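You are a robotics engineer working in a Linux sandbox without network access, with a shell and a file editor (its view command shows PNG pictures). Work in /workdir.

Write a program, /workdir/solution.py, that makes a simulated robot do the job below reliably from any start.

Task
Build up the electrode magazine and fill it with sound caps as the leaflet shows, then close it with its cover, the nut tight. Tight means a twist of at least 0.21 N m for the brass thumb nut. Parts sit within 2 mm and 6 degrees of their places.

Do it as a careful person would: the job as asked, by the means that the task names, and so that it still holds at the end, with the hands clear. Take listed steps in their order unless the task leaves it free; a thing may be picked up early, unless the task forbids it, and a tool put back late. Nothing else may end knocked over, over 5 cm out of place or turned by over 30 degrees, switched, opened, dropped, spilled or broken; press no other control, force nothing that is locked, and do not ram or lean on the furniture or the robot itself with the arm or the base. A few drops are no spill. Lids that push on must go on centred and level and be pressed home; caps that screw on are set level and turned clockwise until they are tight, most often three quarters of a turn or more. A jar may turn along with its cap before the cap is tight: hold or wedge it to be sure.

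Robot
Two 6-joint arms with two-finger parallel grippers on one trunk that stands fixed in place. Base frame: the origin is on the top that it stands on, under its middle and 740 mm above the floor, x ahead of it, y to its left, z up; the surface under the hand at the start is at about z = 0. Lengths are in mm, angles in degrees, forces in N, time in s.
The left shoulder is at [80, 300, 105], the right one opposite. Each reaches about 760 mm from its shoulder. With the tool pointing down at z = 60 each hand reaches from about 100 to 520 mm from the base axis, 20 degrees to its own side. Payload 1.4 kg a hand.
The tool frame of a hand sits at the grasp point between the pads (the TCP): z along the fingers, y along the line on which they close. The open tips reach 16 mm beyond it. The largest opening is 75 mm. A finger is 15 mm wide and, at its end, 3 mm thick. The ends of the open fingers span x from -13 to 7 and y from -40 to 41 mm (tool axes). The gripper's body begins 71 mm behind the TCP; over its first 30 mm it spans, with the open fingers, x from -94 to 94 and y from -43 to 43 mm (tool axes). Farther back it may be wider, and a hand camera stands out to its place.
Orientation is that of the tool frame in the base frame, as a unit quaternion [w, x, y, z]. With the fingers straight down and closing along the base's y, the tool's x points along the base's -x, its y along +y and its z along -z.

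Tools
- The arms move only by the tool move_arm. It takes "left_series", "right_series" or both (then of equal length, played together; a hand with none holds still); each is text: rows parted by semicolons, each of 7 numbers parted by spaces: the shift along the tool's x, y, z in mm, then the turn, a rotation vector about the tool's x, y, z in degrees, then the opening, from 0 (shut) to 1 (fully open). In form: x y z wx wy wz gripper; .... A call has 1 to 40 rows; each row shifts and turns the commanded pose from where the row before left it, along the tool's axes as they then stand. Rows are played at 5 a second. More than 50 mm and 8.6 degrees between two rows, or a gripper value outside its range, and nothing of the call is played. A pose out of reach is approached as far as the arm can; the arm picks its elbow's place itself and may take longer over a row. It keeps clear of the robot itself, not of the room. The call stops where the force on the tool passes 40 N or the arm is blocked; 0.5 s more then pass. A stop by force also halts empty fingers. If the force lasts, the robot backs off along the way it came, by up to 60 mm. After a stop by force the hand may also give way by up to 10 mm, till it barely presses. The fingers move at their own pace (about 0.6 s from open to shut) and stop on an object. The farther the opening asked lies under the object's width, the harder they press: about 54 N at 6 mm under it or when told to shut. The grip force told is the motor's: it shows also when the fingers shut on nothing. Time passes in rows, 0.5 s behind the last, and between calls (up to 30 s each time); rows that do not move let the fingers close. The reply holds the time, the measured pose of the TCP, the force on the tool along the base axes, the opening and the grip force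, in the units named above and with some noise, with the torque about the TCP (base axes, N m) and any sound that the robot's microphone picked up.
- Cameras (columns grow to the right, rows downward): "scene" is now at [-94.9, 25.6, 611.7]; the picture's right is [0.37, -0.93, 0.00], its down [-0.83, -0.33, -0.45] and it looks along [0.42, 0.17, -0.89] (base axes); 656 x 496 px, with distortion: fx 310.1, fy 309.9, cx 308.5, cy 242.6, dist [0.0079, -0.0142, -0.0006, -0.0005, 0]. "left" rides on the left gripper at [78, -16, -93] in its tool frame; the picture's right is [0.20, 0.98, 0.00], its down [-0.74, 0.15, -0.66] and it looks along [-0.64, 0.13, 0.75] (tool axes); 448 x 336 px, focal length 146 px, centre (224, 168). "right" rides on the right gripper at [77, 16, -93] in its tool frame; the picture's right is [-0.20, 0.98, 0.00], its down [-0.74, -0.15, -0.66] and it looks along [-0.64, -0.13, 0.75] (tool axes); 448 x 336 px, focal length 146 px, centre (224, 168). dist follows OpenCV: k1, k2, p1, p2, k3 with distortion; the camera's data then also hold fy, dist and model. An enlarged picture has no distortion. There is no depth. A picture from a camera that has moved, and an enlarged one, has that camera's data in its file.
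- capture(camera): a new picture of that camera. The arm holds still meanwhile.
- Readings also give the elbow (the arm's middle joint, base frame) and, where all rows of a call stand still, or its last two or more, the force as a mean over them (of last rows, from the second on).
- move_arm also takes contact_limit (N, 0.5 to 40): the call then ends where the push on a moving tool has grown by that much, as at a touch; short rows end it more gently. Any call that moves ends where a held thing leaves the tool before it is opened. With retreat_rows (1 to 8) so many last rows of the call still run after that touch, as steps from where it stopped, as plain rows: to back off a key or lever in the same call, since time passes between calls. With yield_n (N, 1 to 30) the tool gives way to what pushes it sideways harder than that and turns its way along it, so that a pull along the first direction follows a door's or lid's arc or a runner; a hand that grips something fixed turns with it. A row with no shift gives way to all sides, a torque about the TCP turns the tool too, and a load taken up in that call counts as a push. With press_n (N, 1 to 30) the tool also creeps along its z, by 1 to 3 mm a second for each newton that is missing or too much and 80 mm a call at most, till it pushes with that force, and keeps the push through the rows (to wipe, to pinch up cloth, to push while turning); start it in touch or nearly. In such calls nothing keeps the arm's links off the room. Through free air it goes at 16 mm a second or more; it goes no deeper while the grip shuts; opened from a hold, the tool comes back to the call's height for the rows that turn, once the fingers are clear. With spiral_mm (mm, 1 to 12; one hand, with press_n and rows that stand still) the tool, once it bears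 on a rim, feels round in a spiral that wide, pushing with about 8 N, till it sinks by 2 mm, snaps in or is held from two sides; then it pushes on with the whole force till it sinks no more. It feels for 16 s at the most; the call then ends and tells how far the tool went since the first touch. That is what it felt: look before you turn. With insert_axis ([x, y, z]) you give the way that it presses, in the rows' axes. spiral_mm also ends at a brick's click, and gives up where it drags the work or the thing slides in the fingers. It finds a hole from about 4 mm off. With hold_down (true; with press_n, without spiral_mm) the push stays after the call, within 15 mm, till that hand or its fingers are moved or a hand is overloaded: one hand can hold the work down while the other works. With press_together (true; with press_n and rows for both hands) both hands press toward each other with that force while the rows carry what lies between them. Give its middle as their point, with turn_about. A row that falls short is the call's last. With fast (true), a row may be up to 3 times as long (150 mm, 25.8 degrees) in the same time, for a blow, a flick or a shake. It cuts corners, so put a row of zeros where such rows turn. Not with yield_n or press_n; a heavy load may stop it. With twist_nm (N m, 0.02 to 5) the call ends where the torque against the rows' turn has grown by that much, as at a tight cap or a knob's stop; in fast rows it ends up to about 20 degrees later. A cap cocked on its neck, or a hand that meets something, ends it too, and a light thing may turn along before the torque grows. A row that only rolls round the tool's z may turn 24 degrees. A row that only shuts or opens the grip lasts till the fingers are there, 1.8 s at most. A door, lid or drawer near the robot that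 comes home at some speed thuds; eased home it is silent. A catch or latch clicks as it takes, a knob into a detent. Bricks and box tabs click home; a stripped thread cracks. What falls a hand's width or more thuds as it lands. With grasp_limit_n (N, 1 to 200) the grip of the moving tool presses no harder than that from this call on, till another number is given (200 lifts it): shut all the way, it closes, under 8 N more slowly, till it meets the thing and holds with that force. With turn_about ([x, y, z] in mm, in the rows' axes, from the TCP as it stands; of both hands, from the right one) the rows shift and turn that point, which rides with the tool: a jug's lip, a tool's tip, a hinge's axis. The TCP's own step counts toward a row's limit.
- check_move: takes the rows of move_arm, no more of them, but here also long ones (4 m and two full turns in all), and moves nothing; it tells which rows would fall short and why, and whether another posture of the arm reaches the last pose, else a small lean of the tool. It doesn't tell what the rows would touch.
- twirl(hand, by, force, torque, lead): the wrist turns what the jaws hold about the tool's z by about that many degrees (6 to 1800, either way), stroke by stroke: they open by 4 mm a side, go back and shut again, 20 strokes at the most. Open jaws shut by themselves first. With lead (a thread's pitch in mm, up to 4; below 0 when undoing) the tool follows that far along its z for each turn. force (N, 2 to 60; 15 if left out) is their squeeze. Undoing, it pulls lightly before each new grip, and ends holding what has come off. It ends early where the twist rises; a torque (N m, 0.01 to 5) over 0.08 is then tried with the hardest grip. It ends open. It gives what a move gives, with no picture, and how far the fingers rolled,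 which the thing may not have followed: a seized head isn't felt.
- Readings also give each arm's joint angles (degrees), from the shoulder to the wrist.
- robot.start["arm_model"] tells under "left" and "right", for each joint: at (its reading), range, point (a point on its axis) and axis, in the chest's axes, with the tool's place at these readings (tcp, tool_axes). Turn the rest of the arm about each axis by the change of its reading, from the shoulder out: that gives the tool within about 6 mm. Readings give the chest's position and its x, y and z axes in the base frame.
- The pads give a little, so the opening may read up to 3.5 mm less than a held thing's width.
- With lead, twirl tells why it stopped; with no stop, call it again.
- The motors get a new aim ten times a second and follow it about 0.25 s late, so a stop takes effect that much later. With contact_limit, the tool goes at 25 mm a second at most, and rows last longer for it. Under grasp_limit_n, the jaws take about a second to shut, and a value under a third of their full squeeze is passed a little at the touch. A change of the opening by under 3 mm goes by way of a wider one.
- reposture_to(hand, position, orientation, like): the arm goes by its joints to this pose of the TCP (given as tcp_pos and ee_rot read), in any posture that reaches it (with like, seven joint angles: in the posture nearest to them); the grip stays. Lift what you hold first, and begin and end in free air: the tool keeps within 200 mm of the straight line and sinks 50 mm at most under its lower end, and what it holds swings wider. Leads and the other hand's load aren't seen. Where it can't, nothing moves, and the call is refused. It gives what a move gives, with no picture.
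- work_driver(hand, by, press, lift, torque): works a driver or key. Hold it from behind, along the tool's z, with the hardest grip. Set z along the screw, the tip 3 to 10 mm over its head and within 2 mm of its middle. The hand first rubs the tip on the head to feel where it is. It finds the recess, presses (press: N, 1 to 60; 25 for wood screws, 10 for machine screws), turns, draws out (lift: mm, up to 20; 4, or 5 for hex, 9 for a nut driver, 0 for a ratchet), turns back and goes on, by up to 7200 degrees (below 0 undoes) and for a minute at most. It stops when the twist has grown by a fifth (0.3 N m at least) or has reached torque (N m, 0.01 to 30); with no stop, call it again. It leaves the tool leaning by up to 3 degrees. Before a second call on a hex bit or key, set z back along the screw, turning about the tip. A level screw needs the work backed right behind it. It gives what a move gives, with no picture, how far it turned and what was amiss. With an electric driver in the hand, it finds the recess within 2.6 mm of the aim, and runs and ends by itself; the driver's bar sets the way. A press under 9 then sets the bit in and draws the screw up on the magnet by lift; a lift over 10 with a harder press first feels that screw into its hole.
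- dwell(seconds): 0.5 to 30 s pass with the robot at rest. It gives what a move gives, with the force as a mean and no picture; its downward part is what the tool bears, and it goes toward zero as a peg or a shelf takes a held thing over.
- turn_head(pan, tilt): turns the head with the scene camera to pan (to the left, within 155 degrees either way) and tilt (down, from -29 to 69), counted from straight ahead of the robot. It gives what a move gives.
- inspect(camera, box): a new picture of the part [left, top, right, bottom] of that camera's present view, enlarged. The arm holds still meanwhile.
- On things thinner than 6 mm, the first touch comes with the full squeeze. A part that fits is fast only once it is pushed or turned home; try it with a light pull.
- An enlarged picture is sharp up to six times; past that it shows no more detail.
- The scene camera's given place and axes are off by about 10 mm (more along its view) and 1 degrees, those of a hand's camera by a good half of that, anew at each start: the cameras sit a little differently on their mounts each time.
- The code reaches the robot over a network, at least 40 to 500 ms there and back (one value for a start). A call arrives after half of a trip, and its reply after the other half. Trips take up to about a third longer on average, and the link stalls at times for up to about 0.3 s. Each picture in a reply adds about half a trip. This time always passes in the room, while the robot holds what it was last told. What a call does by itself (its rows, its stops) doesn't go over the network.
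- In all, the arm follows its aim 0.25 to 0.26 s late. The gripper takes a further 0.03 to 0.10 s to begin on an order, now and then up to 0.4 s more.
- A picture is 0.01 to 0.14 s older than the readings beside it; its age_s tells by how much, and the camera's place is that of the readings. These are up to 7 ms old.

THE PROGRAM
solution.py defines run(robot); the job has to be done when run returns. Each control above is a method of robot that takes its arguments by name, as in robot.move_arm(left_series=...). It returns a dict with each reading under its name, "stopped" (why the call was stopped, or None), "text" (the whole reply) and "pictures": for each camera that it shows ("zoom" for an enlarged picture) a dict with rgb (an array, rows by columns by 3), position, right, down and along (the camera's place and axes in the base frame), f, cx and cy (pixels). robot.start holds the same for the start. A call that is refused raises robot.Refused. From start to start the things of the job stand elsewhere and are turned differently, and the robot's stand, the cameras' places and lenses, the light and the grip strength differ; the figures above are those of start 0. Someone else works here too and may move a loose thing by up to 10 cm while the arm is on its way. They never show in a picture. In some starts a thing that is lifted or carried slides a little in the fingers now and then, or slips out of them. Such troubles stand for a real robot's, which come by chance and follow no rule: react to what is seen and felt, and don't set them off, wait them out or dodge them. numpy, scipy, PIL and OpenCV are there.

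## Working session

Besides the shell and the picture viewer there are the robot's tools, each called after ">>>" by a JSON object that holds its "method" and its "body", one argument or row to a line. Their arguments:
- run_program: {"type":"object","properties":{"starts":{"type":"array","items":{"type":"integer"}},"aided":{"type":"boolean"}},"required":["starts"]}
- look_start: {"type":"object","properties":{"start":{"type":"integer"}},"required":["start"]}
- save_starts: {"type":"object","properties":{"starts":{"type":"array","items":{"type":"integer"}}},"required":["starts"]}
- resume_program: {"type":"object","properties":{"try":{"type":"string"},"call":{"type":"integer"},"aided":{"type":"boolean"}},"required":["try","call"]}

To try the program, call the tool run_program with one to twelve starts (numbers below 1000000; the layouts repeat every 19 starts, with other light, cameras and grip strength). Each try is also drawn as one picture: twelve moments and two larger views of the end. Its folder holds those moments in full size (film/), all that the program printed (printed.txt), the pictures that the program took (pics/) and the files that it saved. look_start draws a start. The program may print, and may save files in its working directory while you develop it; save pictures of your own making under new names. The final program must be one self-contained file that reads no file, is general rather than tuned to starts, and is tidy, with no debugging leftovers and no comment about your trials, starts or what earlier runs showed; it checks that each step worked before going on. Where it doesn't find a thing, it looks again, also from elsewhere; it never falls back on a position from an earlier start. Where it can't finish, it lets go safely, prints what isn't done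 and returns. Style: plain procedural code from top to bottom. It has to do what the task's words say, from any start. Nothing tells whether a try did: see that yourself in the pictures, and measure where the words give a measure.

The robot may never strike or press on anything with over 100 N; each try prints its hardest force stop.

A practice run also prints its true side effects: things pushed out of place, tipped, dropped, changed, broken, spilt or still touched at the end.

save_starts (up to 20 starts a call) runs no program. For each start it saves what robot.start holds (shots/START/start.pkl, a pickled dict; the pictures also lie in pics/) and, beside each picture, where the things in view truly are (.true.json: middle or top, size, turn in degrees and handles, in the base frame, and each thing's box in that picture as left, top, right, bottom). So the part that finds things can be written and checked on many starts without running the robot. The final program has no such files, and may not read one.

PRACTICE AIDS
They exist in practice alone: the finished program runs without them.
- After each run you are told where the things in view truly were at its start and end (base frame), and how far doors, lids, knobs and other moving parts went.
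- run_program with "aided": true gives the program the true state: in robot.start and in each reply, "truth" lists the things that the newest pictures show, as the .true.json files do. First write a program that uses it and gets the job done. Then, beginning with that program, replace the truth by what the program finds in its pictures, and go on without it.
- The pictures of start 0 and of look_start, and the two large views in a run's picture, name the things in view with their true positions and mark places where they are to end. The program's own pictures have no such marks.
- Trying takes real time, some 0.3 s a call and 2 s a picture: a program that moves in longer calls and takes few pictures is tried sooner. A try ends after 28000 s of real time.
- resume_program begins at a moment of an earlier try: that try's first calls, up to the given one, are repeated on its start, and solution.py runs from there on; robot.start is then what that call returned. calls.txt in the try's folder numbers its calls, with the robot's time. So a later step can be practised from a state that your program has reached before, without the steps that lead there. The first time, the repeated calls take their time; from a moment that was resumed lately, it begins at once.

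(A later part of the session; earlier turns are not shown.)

```bash
cd /workdir && cat src/p7_survey.py
```

```text
# ---------------------------------------------------------------------------------------------
# Surveying the work top with the head camera
# ---------------------------------------------------------------------------------------------

TILE = 290.0
TILE_CENTRES = {hand: np.array([(x, side * y, 0.0) for y in (145, 435, 725) for x in (70, 360, 650)][:-1])
                for hand, side in SIDE.items()}
HUES = {"red": (3.2, 1.15), "copper": (1.72, 1.75), "nut": (1.26, 1.95), "silver": (1.03, 1.0)}


def face(job, point):
    """Turn the head to the side of a point; returns a whole picture that it took from there."""
    pan = 35 if point[1] > 0 else -35
    if pan != job.pan:
        job.robot.turn_head(pan=pan, tilt=55)
        forget(job, "head")
    if pan not in job.wides:
        box = [0, 0, *job.lenses["scene"].size.astype(int).tolist()]
        job.wides[pan] = make_view(job.robot.inspect(camera="scene", box=box)["pictures"]["zoom"], "scene")
    job.pan, job.head = pan, job.wides[pan].told
    return job.wides[pan]


def close_up(job, camera, points):
    if camera != "scene":
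        return look(job, camera, points)
    face(job, np.mean(points, 0))
    return snap(job, camera, points)


def from_above(job, view, points):
    return sample(view.image, pixels(view, place(np.linalg.inv(camera_pose(view, job.errors)), points)))


def at_height(eye, points, height):
    """Where the rays from eye through points pass a height."""
    return eye + (points - eye) * (height - eye[2]) / (points[..., 2:] - eye[2])


def colour_at(view, pose, points):
    return np.median(sample(view.image, pixels(view, place(pose, points))), 0)


def on_the_top(pose, across, about):
    """Covariance of a thing that stands flat: so many mm across the top, so many degrees about z."""
    return spread_about(pose, shift(*pose[:3, 3]), [across, across, 0.2, 0.05, 0.05, about])


def guess_housing(job, view):
    """Pose, up to quarter turns, of the dark square plate with its bright dish."""
    bright = from_above(job, view, MAP_POINTS + 8 * UP).max(2)
    dark = np.clip(2.2 - 3 * bright / np.median(bright[170:420, 250:550]), 0, 1) * (bright > 0)
    around = np.dstack([*np.mgrid[-60:61, -60:61] * MAP_STEP, np.zeros((121, 121))])
    guesses = []
    for yaw in DEG * np.arange(0, 90, 7.5):
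        square = np.abs(place(turn(2, -yaw), around)).max(2)
        corners, dish, border = (part / part.sum() for part in (
            (square < 88) & (length(around) > 92), length(around) < 55, np.abs(square - 107) < 8))
        scores = cv2.filter2D(dark, -1, corners - dish - border)
        guesses.append((scores.max(), yaw, MAP_POINTS.reshape(-1, 3)[scores.argmax()]))
    _, yaw, centre = max(guesses, key=lambda guess: guess[0])
    return shift(*centre) @ turn(2, yaw)


def find_housing(job, wide):
    """Find the housing, or check the head camera against it once it is known."""
    def labelled(fit):
        red, green, blue = colour_at(view, fit.pose, segment((82, -50, 8), (82, 50, 8), 30)[:, :3])
        return min(red, green) > 1.4 * blue + 10

    guess = job.fixed["housing"] if job.fixed else guess_housing(job, wide)
    view = snap(job, "scene", place(guess, PLATE_CORNERS * 1.25))
    if job.fixed:
        return find(job, view, "housing", None, 0.4, labelled)
    for quarter in range(4):
        job.fixed["housing"] = guess @ turn(2, quarter * np.pi / 2)
        forget(job, "housing", spread=np.diag((POSE_UNITS * [25, 25, 0.01, 0.01, 0.01, 4]) ** 2))
        if find(job, view, "housing", None, 0.5, labelled, tries=12000):
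            return
    job.fixed.clear()


def robot_shadow(job, eye):
    """Mask of the map's cells that the robot hides from eye."""
    mask = patch([(0, 0), (-400, 260), (-400, -260)], 30) | patch([(0, 0)], 62)
    for hand, arm in job.arms.items():
        mask |= patch(SHOULDER[hand] + [(x, y, 0) for x in (-36, 36) for y in (-100, 100)], 8)
        hand_centres = place(tool_pose(job, hand), hand_balls(hand, arm.opening)[[0, 34, 35, 69, 70, 72, 79, -1], :3])
        for centre in np.vstack([link_balls(hand, arm.q), hand_centres]):
            ball = centre + 50 * np.vstack([circle(1, 0, 8)[:, :3], UP, -UP])
            mask |= patch(at_height(eye, np.minimum(ball, [np.inf, np.inf, eye[2] - 90]), 0))
    return mask


def largest_part(mask):
    labels, _ = ndimage.label(mask)
    return mask & (labels == np.argmax(np.append(0, np.bincount(labels.ravel())[1:])))


def opened(mask, radius):
    return distance_to(distance_to(~mask) > radius) <= radius


def map_ground(job, top, known, hidden):
    """From the top's picture: the tray, and all that is not plain top, which is taken to be tall."""
    job.top_colour = np.median(top[170:420, 200:600].reshape(-1, 3), 0)
    ratio = cv2.GaussianBlur(top / job.top_colour, (0, 0), 0.8)
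    bright = ratio.mean(2) + 1e-6
    tint = ratio / bright[..., None] - 1
    plain = (length(tint) < 0.09) & (np.abs(bright - 0.9) < 0.4) & (np.hypot(*np.gradient(bright)) < 0.028 * bright)
    blue = largest_part(opened((tint[..., 2] - tint[..., 0] > 0.45) & patch([(350, 0)], 620) & ~known, 8))
    job.floor, tray = np.zeros(plain.shape), np.zeros(plain.shape, bool)
    if blue.sum() > 2500:
        tray = patch(cv2.boxPoints(cv2.minAreaRect(MAP_POINTS[blue][:, :2].astype(np.float32))))
        job.floor[tray] = TRAY_FLOOR
    job.plain = largest_part(opened(plain, 7))
    free = job.plain | (distance_to(tray | known | hidden) < 8)
    tall = opened(~free, 26) | (~ndimage.binary_fill_holes(free) & opened(~free, 10)) | (hidden & (job.ground == TALL))
    job.ground = np.where(tall, TALL, TRAY_RIM * (tray & (distance_to(~tray) < 7)))


def round_places(top, count):
    """Centres of the best circles of the carrier's and the cover's size in the top's picture."""
    view = make_view(dict(rgb=top, position=UP, right=[1, 0, 0], down=[0, 1, 0], along=UP, f=1, cx=0, cy=0), None)
    x, y = np.mgrid[-42:43, -42:43] * MAP_STEP + 1e-6
    ring = np.exp(-(np.hypot(x, y) - 73.5) ** 2 / 8) / (x ** 2 + y ** 2)
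    scores = sum(cv2.filter2D(view.field[..., k], -1, ring * part) for k, part in enumerate((y ** 2 - x ** 2, 2 * x * y)))
    peaks = (scores == ndimage.maximum_filter(scores, 31)) & (scores > 0.35 * (ring * (x ** 2 + y ** 2)).sum())
    return MAP_POINTS[peaks][np.argsort(-scores[peaks])[:count]]


def ring_colours(view, pose):
    return np.array([colour_at(view, pose, circle(11.2, centre, 12)[:, :3]) for centre in RING_CENTRES])


def find_carrier(job, view, centre, doubt):
    """The carrier lying flat near a place, turned so that its x axis points at the red ring."""
    def coloured(fit):
        colours = ring_colours(view, fit.pose)
        redness = np.log((colours[:, 0] + 5) / (colours[:, 2] + 5))
        fit.red = np.argmax(redness)
        blue = np.roll(redness, -fit.red) < np.median(redness) - 0.3
        return np.sum(blue != (np.array(RING_KINDS) == "silver")) <= 1

    poses = [shift(*centre) @ turn(2, yaw) for yaw in RING_ANGLES[1] * np.arange(3) / 3]
    fit = find(job, view, "carrier", [(pose, on_the_top(pose, doubt, 4)) for pose in poses], 0.4, coloured)
    return fit and fit.found @ turn(2, RING_ANGLES[fit.red])


def new_thing(job, view, kind, pose, support):
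    """A loose part. It is less sure where a hand has already looked for it in vain."""
    misses = sum(length((spot - pose[:3, 3])[:2]) < 14 for spot, missed in job.empty_spots if missed == kind)
    return SimpleNamespace(kind=kind, pose=pose, support=support - 0.15 * misses, misses=misses, ring=None, relays=0,
                           eye=camera_pose(view, job.errors)[:3, 3])


def find_discs(job, top, camera):
    """The carrier and the cover, as far as they lie on the top."""
    things = []
    for centre in round_places(top, 5):
        if length(centre - job.fixed["housing"][:3, 3]) < 120:
            continue
        colour = np.median(top[patch([centre], 45)], 0) / np.median(top[patch([centre], 110) & ~patch([centre], 80)], 0)
        kind = "carrier" if colour.mean() < 0.6 else "cover"
        if kind in [thing.kind for thing in things + job.seated]:
            continue
        view = close_up(job, camera, circle(95, centre, 12)[:, :3])
        if kind == "carrier":
            pose = find_carrier(job, view, centre, 7)
        else:
            fit = find(job, view, kind, [(shift(*centre), on_the_top(shift(*centre), 5, 0.01))], 0.5)
            pose = fit and fit.found
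        if pose is not None:
            things.append(new_thing(job, view, kind, pose, 1.0))
    return things


def resting_poses(job, kind, eye, point, doubt=3.0):
    """The ways in which a small part seen at a point may rest, with covariances: upright first."""
    floor = job.floor[cells(point)]
    upright = shift(*at_height(eye, point, floor + 11) - 11 * UP)
    guesses = [(upright, on_the_top(upright, doubt, 0.01))]
    for yaw in DEG * np.arange(0, 360 * (kind in RING_KINDS), 30):
        centre = shift(*at_height(eye, point, floor + 8.5)) @ turn(2, yaw)
        pose = centre @ turn(1, np.pi / 2) @ shift(z=-11)
        guesses.append((pose, spread_about(pose, centre, [doubt, doubt, 1, 0.01, 5, 10])))
    return guesses


def kind_by_colour(job, view, pose):
    """What the colour tells of a small part that has this pose before the camera."""
    inside = np.vstack([circle(4.5, height * UP, 8)[:, :3] for height in (5, 8, 11, 14, 17)])
    colours = sample(view.image, pixels(view, place(pose, inside))) + 4
    colour = np.median(colours[np.argsort(colours[:, 2] / colours[:, 0])[:16]], 0)
    kind = min(HUES, key=lambda kind: length(np.log(colour[:2] / colour[1:] / HUES[kind])))
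    dark = np.median(colours[:, 1]) < (0.5 if view.camera == "scene" else 0.3) * job.top_colour[1]
    return "burnt" if dark and colour[0] < 1.35 * colour[1] else kind


def find_resting(job, view, kind, eye, point, least, doubt=3.0):
    """Fit a small part that was seen from eye at a point. It is upright unless lying fits far better."""
    guesses = resting_poses(job, kind, eye, point, doubt)
    guesses = [guesses[0] + (0.1,)] + [guess + (0.0,) for guess in guesses[1:]]
    return find(job, view, kind, guesses, least, lambda fit: kind_by_colour(job, view, fit.pose) == kind,
                tries=int(100 * doubt))


def likely_spots(job, view, centre):
    """Rows of a score and a point near centre where the edges look like a small part's outline."""
    camera = camera_pose(view, job.errors)
    to_camera = np.linalg.inv(camera)
    box = pixels(view, place(to_camera, circle(125, centre + 11 * UP, 16)[:, :3]))
    low, high = np.maximum(box.min(0), 0).astype(int), np.maximum(box.max(0), 0).astype(int)
    field = view.field[low[1]:high[1], low[0]:high[0]]
    if field.size < 2000:
        return np.zeros((0, 4))
    field, scores = cv2.GaussianBlur(field, (0, 0), 0.7), []
    for kind, count in (("copper", 7), ("silver", 1), ("nut", 1)):
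        for pose, _ in resting_poses(job, kind, camera[:3, 3], centre + 11 * UP)[:count]:
            rows = outline_of(kind, place(np.linalg.inv(pose), [camera[:3, 3]])[0])
            spots, normals = projected(view, rows, to_camera @ pose)
            spots = np.round(spots - pixels(view, place(to_camera, [centre + 11 * UP]))).astype(int)
            half = np.abs(spots).max()
            kernel = np.zeros((2 * half + 1, 2 * half + 1, 2), np.float32)
            np.add.at(kernel, tuple(half + spots.T[::-1]), doubled(normals) / len(rows))
            scores.append(sum(cv2.filter2D(field[..., k], -1, kernel[..., k], borderType=0) for k in (0, 1)))
    scores = np.max(scores, 0)
    down, across = np.nonzero((scores == ndimage.maximum_filter(scores, 15)) & (scores > 0.25))
    rays = np.column_stack([(np.column_stack([across, down]) + low - view.centre) / view.focal, np.ones(len(down))])
    points = at_height(camera[:3, 3], place(camera, rays), 11)
    return np.column_stack([scores[down, across], points])[np.abs(points - centre)[:, :2].max(1) < TILE / 4 + 4]


def wanted(job, kind):
    """How many parts of a kind are still to be put in."""
    return (*RING_KINDS, "carrier", "cover", "nut").count(kind) - [thing.kind for thing in job.seated].count(kind)


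def find_small_parts(job, tiles):
    def taken(point):
        return any(length((point - middle(thing))[:2]) < STEPS[thing.kind][0][0] + 5 for thing in things)

    spots = [(*spot, view) for centre, view in tiles for corner in circle(TILE / 8 ** 0.5, centre, 4)[:, :3]
             if job.searchable[patch([corner], TILE / 3)].any() for spot in likely_spots(job, view, corner)]
    things, closer_looks = [], 0
    for score, *point, view in sorted(spots, key=lambda spot: -spot[0]):
        point, camera = np.array(point), camera_pose(view, job.errors)
        kind = kind_by_colour(job, view, np.linalg.inv(camera) @ shift(*point - 11 * UP))
        missing = sum(thing.kind == kind and thing.support > 0.5 for thing in things) < wanted(job, kind)
        if not job.searchable[cells(point)] or taken(point) or (score < 0.4 and not missing):
            continue
        forget(job, "view")
        fit = find_resting(job, view, kind, camera[:3, 3], point, 0.2)
        if fit and fit.support < 0.55 and missing and closer_looks < 25:
            closer_looks += 1
            fit = find_resting(job, close_up(job, view.camera, [point]), kind, camera[:3, 3], point, 0.2)
        thing = fit and new_thing(job, view, kind, fit.found, fit.support)
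        if thing and not taken(middle(thing)):
            things.append(thing)
    things.sort(key=lambda thing: -thing.support)
    return [thing for index, thing in enumerate(things) if thing.support + 0.15 * thing.misses > 0.38
            or sum(other.kind == thing.kind for other in things[:index]) < wanted(job, thing.kind)]


def top_picture(job, tiles):
    """The work top as if seen from straight above, pieced together from views of its tiles."""
    top = np.zeros(MAP_POINTS.shape, np.float32)
    nearest = np.argmin([length(MAP_POINTS - centre) for centre, _ in tiles], 0)
    for index, (_, view) in enumerate(tiles):
        top[nearest == index] = from_above(job, view, MAP_POINTS[nearest == index])
    return top


def survey(job):
    """Map the work top and find the loose parts. Returns False if the housing is not found."""
    first, job.wides, tiles = not job.fixed, {}, []
    for centres in TILE_CENTRES.values():
        find_housing(job, face(job, centres[0]))
        tiles += [(centre, snap(job, "scene", circle(TILE * 0.83, centre, 4)[:, :3], 0)) for centre in centres]
    if not job.fixed:
        return False
    if first:
        anchor(job, "housing")
    forget(job, "head")
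    top = top_picture(job, tiles)
    job.loose = find_discs(job, top, "scene")
    known = patch(place(job.fixed["housing"], PLATE_CORNERS), 2)
    for thing in job.loose:
        known |= patch([thing.pose[:3, 3]], 76)
    shadows = [robot_shadow(job, wide.told[:3, 3]) for wide in job.wides.values()]
    hidden = np.where(MAP_POINTS[..., 1] > 0, *shadows) | (top.max(2) == 0)
    map_ground(job, top, known, hidden)
    reachable = (distance_to(job.plain | (job.floor > 0)) < 28) & ~known
    job.searchable = reachable & (distance_to(~hidden) < 8)
    job.loose += find_small_parts(job, tiles)
    job.searchable = reachable | hidden
    for thing in job.loose:
        job.ground[patch([middle(thing)], 30) & (job.ground == TALL) & (thing.support > 0.5)] = 0
    return True
```

```bash
cd /workdir && cat src/p8_plan.py
```

```text
# ---------------------------------------------------------------------------------------------
# Planning. A hold is the pose of a part in the tool's frame.
# ---------------------------------------------------------------------------------------------

WIDTH = {"copper": 16, "silver": 16, "red": 19, "nut": 32, "cover": 32, "carrier": 36}
GRIP_HEIGHT = {"copper": 7, "silver": 7, "red": 11.5, "nut": 7.5, "cover": 6, "carrier": 12}
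ENTRY = {"copper": 9, "silver": 9, "red": 9, "nut": 11, "cover": 27, "carrier": 52}
PAD = np.array([0.0, 0.0, 11.0])
GRASP_GAP, RELEASE_GAP, HOVER = 13, 8, 45
TILTS = [(tilt, 0) for tilt in (0, -10, -20, -30, 8, 16, 24, 31, 37, 42, 46, 50)]
FAR_TILTS = [(tilt, side * roll) for side in (-1, 1)
             for tilt, roll in ((52, 8), (54, 14), (56, 20), (58, 26), (61, 32), (64, 39), (68, 47))]


def lifted(hand, poses, rise):
    """Tool poses raised straight up, or, far out, swung up about the shoulder."""
    out = poses[..., :3, 3] - SHOULDER[hand]
    reach = length(out[..., :2])
    pivot = shift(*SHOULDER[hand]) @ turn(2, heading(out)) @ shift(*LINKS[1])
    swung = pivot @ turn(1, -rise / reach) @ np.linalg.inv(pivot) @ poses
    return np.where(np.asarray(reach > 490)[..., None, None], swung, shift(z=rise) @ poses)


def pose_costs(job, hand, poses, opening, rises):
    """How awkward each tool pose and the way up from it are; infinite if they can't be done."""
    balls = hand_balls(hand, opening)
    costs, good = np.full(len(poses), np.inf), np.arange(len(poses))
    room, gap, own = np.full((3, len(poses)), np.inf)
    for rise in rises[::-1]:
        tools = lifted(hand, poses[good], rise)
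        q = rough_joints(job, hand, tools)
        room[good] = np.minimum(room[good], joint_room(q) / DEG)
        reached = room[good] > 0.5
        good, q, centres = good[reached], q[reached], place(tools[reached], balls[:, :3])
        above = ground_gap(job, centres, balls[:, 3] + 2 * (balls[:, 3] > 10))
        own[good] = np.minimum(own[good], own_gap(hand, q, balls))
        gap[good] = np.min([gap[good], clearance(job, centres, balls[:, 3] + 3 * (balls[:, 3] > 10), 1.5), 3 * above,
                            clearance(job, link_balls(hand, q)[:, 5:], 48)], 0)
        good = good[(gap[good] > 0.5) & (own[good] > -12)]
    costs[good] = 20 / (room[good] + 4) + 16 / (gap[good] + 0.5) + np.maximum(30 - own[good], 0) / 4
    return costs


def squared_hold(hold, kind):
    """A hold as the shut fingers make it: centred between the pads and in line with them."""
    upright = turn(1, np.arctan2(hold[0, 2], hold[2, 2]))
    if kind == "carrier":
        upright = upright @ turn(2, heading((np.linalg.inv(upright) @ hold)[:3, 0]))
    return shift(*place(hold, [12 * UP])[0] * [1, 0, 1]) @ upright @ shift(z=-12)


def grasp_poses(hand, thing):
    """Tool poses in which a part might be gripped, with a cost of each."""
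    kind, pose = thing.kind, thing.pose
    if is_lying(pose):
        yaws, tilts = heading(pose[:3, 2]) + np.array([0, np.pi]), [(tilt, 0) for tilt in range(-35, 51, 5)]
        centre = place(pose, [(16 if kind == "red" else 9.5) * UP])[0]
        lowest = centre[2] - 5
    else:
        yaws = heading(pose[:3, 3] - SHOULDER[hand]) + DEG * np.arange(0, 360, 10)
        tilts = TILTS + FAR_TILTS * (kind in RING_KINDS)
        centre, lowest = pose[:3, 3], pose[2, 3] + GRIP_HEIGHT[kind]
    yaw, tilt, roll = np.array([(yaw, *DEG * np.array(pair)) for yaw in yaws for pair in tilts]).T
    tools = tool_turn(yaw, tilt, roll)
    tips = np.vstack([finger_points(FINGER_HULLS[0][:4], WIDTH[kind] + GRASP_GAP, side) for side in (-1, 1)])
    tools[:, :2, 3] = centre[:2] - tools[:, :2, :3] @ PAD
    tools[:, 2, 3] = lowest - place(tools, tips)[..., 2].min(1) - np.minimum(12 * np.abs(roll), 4)
    return tools, (tilt / (25 * DEG)) ** 2 * (not is_lying(pose)) + np.abs(roll) / (2 * DEG)


def seat_options(job, hand, kind, hold, seat, slack=0):
    """Poses of a part on its seat that the hand can bring about, with their costs."""
    if abs(np.arctan2(hold[0, 2], -hold[2, 2])) > ((2 if kind == "nut" else 32) + slack) * DEG:
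        return seat[None], np.array([np.inf])
    goals = seat @ turn(2, DEG * np.arange(0, 1 if kind == "carrier" else 360, 15))
    tools = goals @ np.linalg.inv(hold)
    costs = pose_costs(job, hand, tools, WIDTH[kind] + RELEASE_GAP, (4, 15, ENTRY[kind] + 18))
    return goals, costs + np.nan_to_num(rough_joints(job, hand, tools)[:, 5]) ** 2


def nearer_hand(job):
    return min(SIDE, key=lambda hand: length(job.fixed["housing"][:3, 3] - SHOULDER[hand]))


def free_spots(job, thing):
    """Places on the plain top where a part may be set down, with a cost of each."""
    gaps = np.min([distance_to(~job.plain), *job.room.values()], 0) - STEPS[thing.kind][0][0]
    points, gaps = MAP_POINTS[::12, ::12].reshape(-1, 3), gaps[::12, ::12].ravel()
    reach = length((points - SHOULDER[nearer_hand(job)])[:, :2])
    costs = (100 / np.clip(gaps, 1, 70) + np.maximum(np.abs(reach - 310) - 80, 0) / 12
             + length(points - job.fixed["housing"][:3, 3]) / 300)
    usable = (gaps > 12) & (points[:, 0] > 90) & (length(points - thing.pose[:3, 3] * [1, 1, 0]) > 60 * (not is_lying(thing.pose)))
    return points[usable], costs[usable]


def relay_options(job, hand, thing, hold, spots):
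    """Poses in which a held part can be set down, with their costs: on its foot, or a lying cap just turned."""
    points, spot_costs = spots
    spot_costs = spot_costs + np.maximum(length((points - SHOULDER[hand])[:, :2]) - 560, 0) / 10
    best = np.argsort(spot_costs)[:120:6]
    leans = [0] if thing.kind == "carrier" else [0, -8, 8, -15, 15, -21, 21] + [-90, 90] * int(is_lying(thing.pose))
    index, yaw, tip = (grid.ravel() for grid in np.meshgrid(best, DEG * np.arange(0, 360, 20), DEG * np.array(leans)))
    goals = turn(2, yaw) @ turn(1, tip)
    goals[:, :3, 3] = points[index] + np.outer(STEPS[thing.kind][0][0] * np.abs(np.sin(tip)), UP)
    outward = np.sin(tip) * np.cos(yaw - heading(points[index] - SHOULDER[nearer_hand(job)]))
    costs = spot_costs[index] + np.where(is_lying(goals), 45 + 10 * outward, (tip / (7 * DEG)) ** 2)
    possible = np.pi - lean(goals @ np.linalg.inv(hold)) < 53 * DEG
    goals, costs = goals[possible], costs[possible]
    return goals, costs + pose_costs(job, hand, goals @ np.linalg.inv(hold), WIDTH[thing.kind] + RELEASE_GAP, (0, HOVER))


def failure_costs(job, tools):
    """What it costs to try tool poses that are like ones that have failed."""
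    return sum(40 * np.exp(-(length(step_between(failed, tools) / POSE_UNITS) / width) ** 2)
               for failed, width in job.failed_grasps)


def plan_grasp(job, thing, seat):
    """The hand, tool pose and opening with which to take a part: for its seat if possible, else for a relay."""
    map_room(job, thing)
    spots, grasps, plans = free_spots(job, thing), [], []
    for hand in SIDE:
        tools, costs = grasp_poses(hand, thing)
        costs += pose_costs(job, hand, tools, WIDTH[thing.kind] + GRASP_GAP, (0, 15, HOVER)) + failure_costs(job, tools)
        grasps += [(costs[index], hand, tools[index]) for index in np.flatnonzero(costs < np.inf)]
    tried = set()
    for cost, hand, tool in sorted(grasps, key=lambda grasp: grasp[0]):
        hold = squared_hold(np.linalg.inv(tool) @ thing.pose, thing.kind)
        alike = (hand, *np.round(hold[:3, :3], 2).ravel())
        if alike in tried or (plans and cost > min(plan[0] for plan in plans)):
            continue
        tried.add(alike)
        onward = seat_options(job, hand, thing.kind, hold, seat)[1].min()
        if onward == np.inf and len(spots[0]) and (not plans or cost + 14 < min(plan[0] for plan in plans)):
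            onward = 12 + relay_options(job, hand, thing, hold, spots)[1].min(initial=np.inf)
        if onward < np.inf:
            plans.append((cost + onward + 1.5 * (hand != nearer_hand(job)), hand, tool, WIDTH[thing.kind] + GRASP_GAP))
    return min(plans, key=lambda plan: plan[0])[1:] if plans else None


def plan_hook(job, thing):
    """The hand, tool pose and opening that hook the shut fingertips into the bore of a part too far to grip."""
    hand = min(SIDE, key=lambda hand: length(thing.pose[:3, 3] - SHOULDER[hand]))
    out = thing.pose[:3, 3] - SHOULDER[hand]
    if thing.kind in RING_KINDS or length(out[:2]) < 600:
        return None
    tilt, roll = DEG * np.array(TILTS + FAR_TILTS).T
    tools = tool_turn(heading(out), tilt, roll)
    corners = place(tools, [finger_points(FINGER_HULLS[0][1], 0, side) for side in (-1, 1)])
    bore = place(thing.pose @ turn(2, heading(out) - heading(thing.pose[:3, 0])), [(1, 0, STEPS[thing.kind][-1][1] - 2)])
    tools[:, :3, 3] = bore - corners.mean(1) + np.outer(np.abs(np.diff(corners[..., 2])) / 2, UP)
    costs = pose_costs(job, hand, tools, 0, (0, HOVER)) + np.abs(roll) / (4 * DEG) + failure_costs(job, tools)
    return (hand, tools[np.argmin(costs)], 0) if costs.min() < np.inf else None


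def held_balls(job, hand):
    arm = job.arms[hand]
    if arm.part is None:
        return np.zeros((0, 4))
    radius = STEPS[arm.part.kind][0][0]
    rim = np.vstack([circle(share * (radius - 6), 6 * UP, 16)[:, :3] for share in (0.5, 1)])
    return np.column_stack([place(hold_of(job, hand), rim), np.full(len(rim), 7)])


def hold_of(job, hand):
    return camera_mount(job, hand) @ job.arms[hand].seen


def path_gap(job, hand, path):
    """The least gap to things along a path of joint readings, counted larger near its ends."""
    arm = job.arms[hand]
    q = np.vstack([np.linspace(a, b, 30) for a, b in zip([arm.q] + path, path)])
    tools = true_tool(hand, job.errors, q, np.array([0, 9, 5.5, 0.7, 0, 0]), 0)
    balls = np.vstack([hand_balls(hand, max(arm.opening, arm.grip * FULL_OPENING)), held_balls(job, hand)])
    centres = place(tools, balls[:, :3])
    gaps = np.min([clearance(job, centres, balls[:, 3]), ground_gap(job, centres, balls[:, 3]),
                   clearance(job, link_balls(hand, q)[:, 5:], 48)], 0)
    from_ends = np.minimum(*(length(tools[:, :3, 3] - tools[end, :3, 3]) for end in (0, -1)))
    return (gaps + np.maximum(16 - from_ends / 2, 0)).min()


def raised_joints(hand, q, rise):
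    reach = length((forward(hand, q)[:3, 3] - SHOULDER[hand])[:2])
    return q - rise / max(reach, 250) * np.eye(6)[1]


def folded_joints(q):
    return FOLDED + q * [1, 0, 0, 0, 0, 0]


def travel(job, hand, goal, opening=None, onward=()):
    """Go to joint readings by the simplest way that keeps clear of things, if the way onward is open too."""
    q = job.arms[hand].q
    paths = [[goal]] + [[raised_joints(hand, q, rise), raised_joints(hand, goal, rise), goal] for rise in (45, 90)]
    paths += [[raised_joints(hand, q, 60), folded_joints(q), folded_joints(goal), raised_joints(hand, goal, 60), goal]]
    if job.arms[hand].parked:
        paths = [paths[-1][1:]]
    gaps = np.array([min(path_gap(job, hand, path), 18) - 0.1 * index for index, path in enumerate(paths)])
    for index in np.argsort(-gaps):
        if gaps[index] > min(gaps.max() - 1, 6) and is_allowed(job, hand, paths[index] + list(onward), opening):
            job.arms[hand].parked = False
            return follow(job, hand, paths[index], opening, rest=2)
    return False


def park(job, hand):
    arm = job.arms[hand]
    if not arm.parked:
        goal = PARKED * [SIDE[hand], 1, 1, 1, 1, 1]
        arm.parked = follow(job, hand, [raised_joints(hand, arm.q, 60), folded_joints(arm.q), folded_joints(goal), goal])
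    return arm.parked
```

```bash
cd /workdir && cat src/p9_handle.py
```

```text
# ---------------------------------------------------------------------------------------------
# Looking with a hand's camera, picking up, setting down and putting in
# ---------------------------------------------------------------------------------------------

def body_points(kind, pose):
    """Points round a part, each step of it in its own array."""
    bottoms = [0] + [top for _, top in STEPS[kind]]
    return [place(pose, np.vstack([circle(radius, height * UP, 20)[:, :3] for height in (bottom, top)]))
            for (radius, top), bottom in zip(STEPS[kind], bottoms)]


def look(job, hand, points, margin=8):
    view = snap(job, hand, points, margin)
    hide_gripper(job, view)
    return view


def look_at_magazine(job, hand, tries=3000):
    """Measure where the hand is against the housing, or against the carrier once that is in."""
    arm = job.arms[hand]
    name = "carrier" if "carrier" in job.fixed else "housing"
    extent = circle(72, 8 * UP, 16)[:, :3] if name == "carrier" else np.vstack([PLATE_CORNERS, SPINDLE_TOP * UP])
    view = look(job, hand, place(job.fixed[name], extent), 8 if arm.known else 40)
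    to_camera = np.linalg.inv(camera_pose(view, job.errors))
    in_front = [(thing.kind, to_camera @ thing.pose) for thing in job.seated if thing.kind in RING_KINDS]
    for kind, pose in in_front:
        hide(view, place(pose, np.vstack([circle(STEPS[kind][0][0], z * UP, 12)[:, :3] for z in (9, 21)])), 2)
    if arm.part is not None:
        for points in body_points(arm.part.kind, arm.seen)[arm.part.kind == "cover":]:
            hide(view, points)
    return find(job, view, name, None, 0.4, tries=tries)


def viewpoints(job, hand, centre, distances):
    """Joint readings from which a hand's camera sees a point past the fingers, with a cost of each."""
    yaw, tilt, roll, distance = (grid.ravel() for grid in np.meshgrid(
        heading(centre - SHOULDER[hand]) + DEG * np.arange(-60, 61, 20), DEG * np.arange(-10, 46, 11),
        DEG * np.array([-50, 0, 50]), distances))
    tools = tool_turn(yaw, tilt, roll)
    sight = tools[:, :3, :3] @ [-0.24, 0, 0.97]
    tools[:, :3, 3] = centre - tools[:, :3, :3] @ MOUNT[hand][:3, 3] - distance[:, None] * sight
    map_room(job)
    balls, q = hand_balls(hand, FULL_OPENING), rough_joints(job, hand, tools)
    centres = place(tools, balls[:, :3])
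    usable = ((joint_room(q) > 6 * DEG) & (clearance(job, centres, balls[:, 3]) > 45)
              & (own_gap(hand, q, balls) > 30))
    return q[usable], (np.abs(q[:, 4:]).sum(1) + np.abs(distance - distances[1]) / 100)[usable]


def calibrate(job, hand):
    """Learn an arm's errors from its fingers and from views of the magazine out of unlike postures."""
    arm = job.arms[hand]
    q, costs = viewpoints(job, hand, job.fixed["housing"][:3, 3] + 25 * UP, (210, 260, 330))
    unlike, found, fingers = np.full(len(q), 9.0), 0, False
    for _ in range(min(12, len(q))):
        goal = q[np.argmax(unlike - 0.1 * costs)]
        unlike = np.minimum(unlike, length((q - goal) * [2, 2, 2, 1, 1, 0.6]))
        if travel(job, hand, goal, FULL_OPENING):
            fingers = fingers or find_fingers(job, hand)
            found += look_at_magazine(job, hand, 3000 if arm.known else 15000) is not None
            arm.known = found >= 2
        if found == 6:
            break
    return arm.known


def search_with_hands(job, kind):
    """Look over the work top with the hand cameras until a part of a kind turns up that can be taken."""
    for hand in (nearer_hand(job), OTHER[nearer_hand(job)]):
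        if not (park(job, OTHER[hand]) and (job.arms[hand].known or calibrate(job, hand))):
            continue
        for centre in [centre for centre in TILE_CENTRES[hand] if job.searchable[patch([centre], TILE / 2)].sum() > 2500]:
            q, costs = viewpoints(job, hand, centre, (300, 360, 430))
            if not any(travel(job, hand, goal, FULL_OPENING) for goal in q[np.argsort(costs)[:9:4]]):
                continue
            tiles = [(centre, look(job, hand, circle(TILE * 0.83, centre, 4)[:, :3], 0))]
            things = find_small_parts(job, tiles) if kind in PROFILES else find_discs(job, top_picture(job, tiles), hand)
            for thing in things:
                if thing.kind == kind and thing.support > 0.4 and not thing.misses:
                    job.loose = [other for other in job.loose if length(middle(other) - middle(thing)) > 15] + [thing]
                    if plan_for(job, thing):
                        return


def look_at_part(job, hand, thing, doubt):
    """Measure a loose part anew. With a large doubt, whether it stands or lies is asked anew too."""
    view = look(job, hand, np.vstack(body_points(thing.kind, thing.pose) + [middle(thing) + 3 * doubt * np.array(
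        [[1, 1, 0], [1, -1, 0], [-1, 1, 0], [-1, -1, 0]])]))
    least = 0.25 if thing.kind == "silver" else 0.35
    if thing.kind in RING_KINDS and doubt > 2:
        fit = find_resting(job, view, thing.kind, thing.eye, middle(thing), least, doubt)
    else:
        spread = on_the_top(thing.pose, doubt, 1.5 if thing.kind == "carrier" else 0.01)
        if is_lying(thing.pose):
            centre = shift(*middle(thing)) @ turn(2, heading(thing.pose[:3, 2]))
            spread = spread_about(thing.pose, centre, [doubt, doubt, 0.7, 0.01, 4, 4])
        fit = find(job, view, thing.kind, [(thing.pose, spread)], least)
    if fit:
        thing.pose = fit.found
    return fit


def look_at_held(job, hand, doubt=1.0):
    """Measure how the held part sits before the hand's camera. Its distance is a mean of all looks since it slid."""
    arm, hold = job.arms[hand], hold_of(job, hand)
    kind = arm.part.kind
    view = look(job, hand, np.vstack(body_points(kind, tool_pose(job, hand) @ hold)), 6)
    spread = spread_about(hold, shift(*PAD), np.array([1.3, 0.5, 1.3, 0.7, 2.5, 0.7]) * doubt)
    fits = search(view, lambda eye: outline_of(kind, eye), [(arm.seen, spread, 0)])
    if not fits or fits[0].support < 0.3:
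        return None
    before, arm.seen = arm.seen[:3, 3], fits[0].pose.copy()
    scale = length(before) / length(arm.seen[:3, 3])
    arm.looks = arm.looks + 1 if length(scale * arm.seen[:3, 3] - before) < 0.8 else 1
    arm.seen[:3, 3] *= scale + (1 - scale) / arm.looks
    return fits[0]


def learn_from_touch(job, hand, height):
    """Set the held part's distance from the camera right, knowing that its foot stands at a height."""
    arm = job.arms[hand]
    camera = tool_pose(job, hand) @ camera_mount(job, hand)
    scale = (height - camera[2, 3]) / ((camera @ arm.seen)[2, 3] - camera[2, 3])
    if abs(scale - 1) < 0.04:
        arm.seen[:3, 3] *= scale
        arm.looks = 12


def is_holding(job, hand):
    arm = job.arms[hand]
    return -4.5 < arm.opening - WIDTH[arm.part.kind] < 5


def move_tool(job, hand, pose, rises, opening=None, stride=15.0):
    """Move through a tool pose raised by each of some heights."""
    path = [exact_joints(job, hand, lifted(hand, pose, rise)) for rise in rises]
    return joint_room(np.array(path)).min() > -2 * DEG and follow(job, hand, path, opening, stride, 2, True)


def approach(job, hand, thing, grasp, opening):
    """Bring the hand to a planned tool pose at a part. Tells 'there', 'moved' (plan anew) or 'lost'."""
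    planned = thing.pose

    def tool():
        twist = heading(thing.pose[:3, 2]) - heading(planned[:3, 2]) if is_lying(planned) else 0.0
        return shift(*place(thing.pose, [10 * UP])[0]) @ turn(2, twist) @ shift(*-place(planned, [10 * UP])[0]) @ grasp

    def miss():
        return np.abs(place(tool(), [PAD]) - place(tool_pose(job, hand), [PAD]))[0]

    resync(job, hand)
    if not travel(job, hand, rough_joints(job, hand, lifted(hand, grasp, HOVER)), opening and opening + 8,
                  [rough_joints(job, hand, grasp)]):
        job.failed_grasps.append((grasp, 20))
        return "moved"
    seen = look_at_part(job, hand, thing, 6) or (note(job, job.robot.dwell(seconds=1)) and look_at_part(job, hand, thing, 9))
    if seen and (np.abs(planned - thing.pose)[:3, 2].max() > 0.3 or length((planned - thing.pose)[:3, 3]) > 12):
        return "moved"
    for rises in ((30, 16), (6,)):
        if seen and move_tool(job, hand, tool(), rises, opening):
            seen = look_at_part(job, hand, thing, 2) or look_at_part(job, hand, thing, 4)
    for _ in range(2 if seen and miss()[2] < 25 else 0):
        target = place(tool(), [PAD])[0]
        aim(job, hand, PAD, target, 1.5, 2)
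        lower(job, hand, PAD, target[2])
        if not look_at_part(job, hand, thing, 2) or np.all(miss() < 2):
            break
    if seen and np.all(miss() < 4):
        return "there"
    job.failed_grasps.append((grasp, 20))
    move_tool(job, hand, tool_pose(job, hand), (12, 30))
    if seen:
        return "moved"
    job.empty_spots.append((planned[:3, 3], thing.kind))
    thing.misses += 1
    return "lost"


def draw_nearer(job, hand, thing):
    """Pull a hooked part a little way toward the shoulder, where there is most room for it."""
    radius, hooked = STEPS[thing.kind][0][0], tool_pose(job, hand)
    headings = heading(SHOULDER[hand] - thing.pose[:3, 3]) + DEG * np.array([0, -20, 20, -40, 40])
    pulls = place(turn(2, headings), np.outer(np.linspace(0, 55, 6), [1, 0, 0]))
    pull = pulls[np.argmax(np.minimum(clearance(job, thing.pose[:3, 3] + pulls[:, 2:], radius), 10))]
    path = [raised_joints(hand, exact_joints(job, hand, shift(*step) @ hooked), -12) for step in pull]
    pulled = follow(job, hand, path, stride=6.0, rest=2)
    follow(job, hand, [raised_joints(hand, job.arms[hand].q, rise) for rise in (20, HOVER)], FULL_OPENING / 2, 15.0, 2)
    thing.pose, thing.relays = shift(*pull[-1]) @ thing.pose, thing.relays + 1
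    return pulled and look_at_part(job, hand, thing, 9)


def grip(job, hand, thing):
    """Shut the fingers on a part, lift it and see that it came along."""
    arm = job.arms[hand]
    arm.part, arm.taken_at, arm.looks = thing, tool_pose(job, hand), 1
    arm.seen = np.linalg.inv(camera_mount(job, hand)) @ squared_hold(np.linalg.inv(arm.taken_at) @ thing.pose, thing.kind)
    follow(job, hand, [], 0.0, rest=2)
    if not is_holding(job, hand):
        job.failed_grasps.append((arm.taken_at, 15))
        let_go(job, hand, GRASP_GAP)
        return False
    job.loose = [other for other in job.loose if other is not thing]
    return move_tool(job, hand, arm.taken_at, (12, HOVER)) and is_holding(job, hand) and look_at_held(job, hand, 1.5)


def let_go(job, hand, gap=RELEASE_GAP):
    arm = job.arms[hand]
    follow(job, hand, [], WIDTH[arm.part.kind] + gap, rest=2)
    arm.part = None
    return move_tool(job, hand, tool_pose(job, hand), (12, 25, HOVER))


def set_down(job, hand):
    """Set the held part on a free place from where it is easier to take, or else back where it was."""
    arm = job.arms[hand]
    thing, hold = arm.part, hold_of(job, hand)
    goals, costs = relay_options(job, hand, thing, hold, free_spots(job, thing))
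    for goal in [goals[index] for index in np.argsort(costs)[:18:3] if costs[index] < np.inf] + [None]:
        tool = arm.taken_at if goal is None else goal @ np.linalg.inv(hold)
        if not is_holding(job, hand):
            break
        if not travel(job, hand, rough_joints(job, hand, lifted(hand, tool, HOVER)), onward=[rough_joints(job, hand, tool)]):
            continue
        if goal is not None:
            look_at_held(job, hand)
            tool = shift(*(goal - tool @ hold_of(job, hand))[:3, 3]) @ tool
        if move_tool(job, hand, tool, (20, 8, 2)):
            lower(job, hand, PAD, place(tool, [PAD])[0, 2] - 1.5)
            if goal is not None:
                thing.pose = goal if is_lying(goal) else shift(*goal[:2, 3]) @ turn(2, heading(goal[:3, 0]))
            thing.relays, thing.misses, thing.eye = thing.relays + 1, 0, middle(thing) + 500 * UP
            job.loose.append(thing)
            return let_go(job, hand)
    return False


def held_offset(job, hand, seat):
    """Where the foot of the held part is, in the frame of a seat."""
    return (np.linalg.inv(seat) @ tool_pose(job, hand) @ hold_of(job, hand))[:3, 3]


def line_up(job, hand, goal_of, tolerance):
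    """Bring the held part over the mouth of its seat, so that the shoulder alone can lower it in."""
    arm = job.arms[hand]
    entry = ENTRY[arm.part.kind]

    def tool(rise):
        return goal_of() @ shift(z=rise) @ np.linalg.inv(hold_of(job, hand))

    for _ in range(4):
        if not travel(job, hand, rough_joints(job, hand, tool(entry + 20)), onward=[rough_joints(job, hand, tool(2))]):
            return False
        if not (look_at_magazine(job, hand) and (look_at_held(job, hand) or look_at_held(job, hand, 3))):
            forget(job, (hand, "wobble"))
            continue
        mouth = exact_joints(job, hand, tool(entry - 2))
        if joint_room(mouth) < -2 * DEG or not follow(job, hand, [raised_joints(hand, mouth, rise) for rise in (16, 8)],
                                                      stride=15, rest=2, learn=True):
            return False
        for _ in range(3):
            seen = look_at_magazine(job, hand)
            miss = aim(job, hand, hold_of(job, hand)[:3, 3], place(goal_of(), [(entry - 2) * UP])[0], tolerance)
            if miss < 1.6 * tolerance:
                break
        planned = hold_of(job, hand)
        if seen and miss < 3 * tolerance and look_at_held(job, hand) and length((hold_of(job, hand) - planned)[:3, 3]) < 0.8:
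            return True
    return False


def put_in(job, hand, goal_of):
    """Lower the held part into its seat, still holding it. It is in if it gets down far enough."""
    kind = job.arms[hand].part.kind
    small = kind in RING_KINDS
    for _ in range(5):
        if not line_up(job, hand, goal_of, 0.7 if small else 1.0):
            return False
        lower(job, hand, hold_of(job, hand)[:3, 3], goal_of()[2, 3] + ENTRY[kind] - 8)
        look_at_magazine(job, hand)
        if not small and held_offset(job, hand, goal_of())[2] < ENTRY[kind] - 4:
            move_tool(job, hand, goal_of() @ np.linalg.inv(hold_of(job, hand)), np.linspace(ENTRY[kind] - 10, 0, 4), stride=9)
            lower(job, hand, hold_of(job, hand)[:3, 3], goal_of()[2, 3])
            look_at_magazine(job, hand)
            look_at_held(job, hand)
        if not is_holding(job, hand):
            return False
        height = held_offset(job, hand, goal_of())[2]
        if height < (4.8 if small else 3.0):
            return True
        if small:
            learn_from_touch(job, hand, goal_of()[2, 3] + 7.8)
        move_tool(job, hand, tool_pose(job, hand), np.linspace(5, ENTRY[kind] + 15 - height, 3))
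    return False


def is_seen_seated(job, hand, kind, seat):
    """Whether the hand's camera shows a part of a kind in a seat."""
    def outline(eye):
        rows = outline_of(kind, eye)
        return rows[rows[:, 2] > 9] if kind in RING_KINDS else rows

    view = look(job, hand, np.vstack(body_points(kind, seat)), 10)
    spread = spread_about(seat, seat, [0.6, 0.6, 0.6, 1, 1, 0.8] if kind in RING_KINDS else [0.6, 0.6, 0.6, 0.2, 0.2, 0.8])
    return find(job, view, kind, [(seat, spread)], 0.33, outline=outline, tries=500)


def look_from_elsewhere(job, hand, kind, seat):
    """Whether a part of a kind shows in a seat from any of three other viewpoints."""
    q, costs = viewpoints(job, hand, seat[:3, 3], (170, 200, 260))
    for goal in q[np.argsort(costs)[:24:8]]:
        if travel(job, hand, goal, FULL_OPENING) and look_at_magazine(job, hand) and is_seen_seated(job, hand, kind, seat):
            return True
    return False
```

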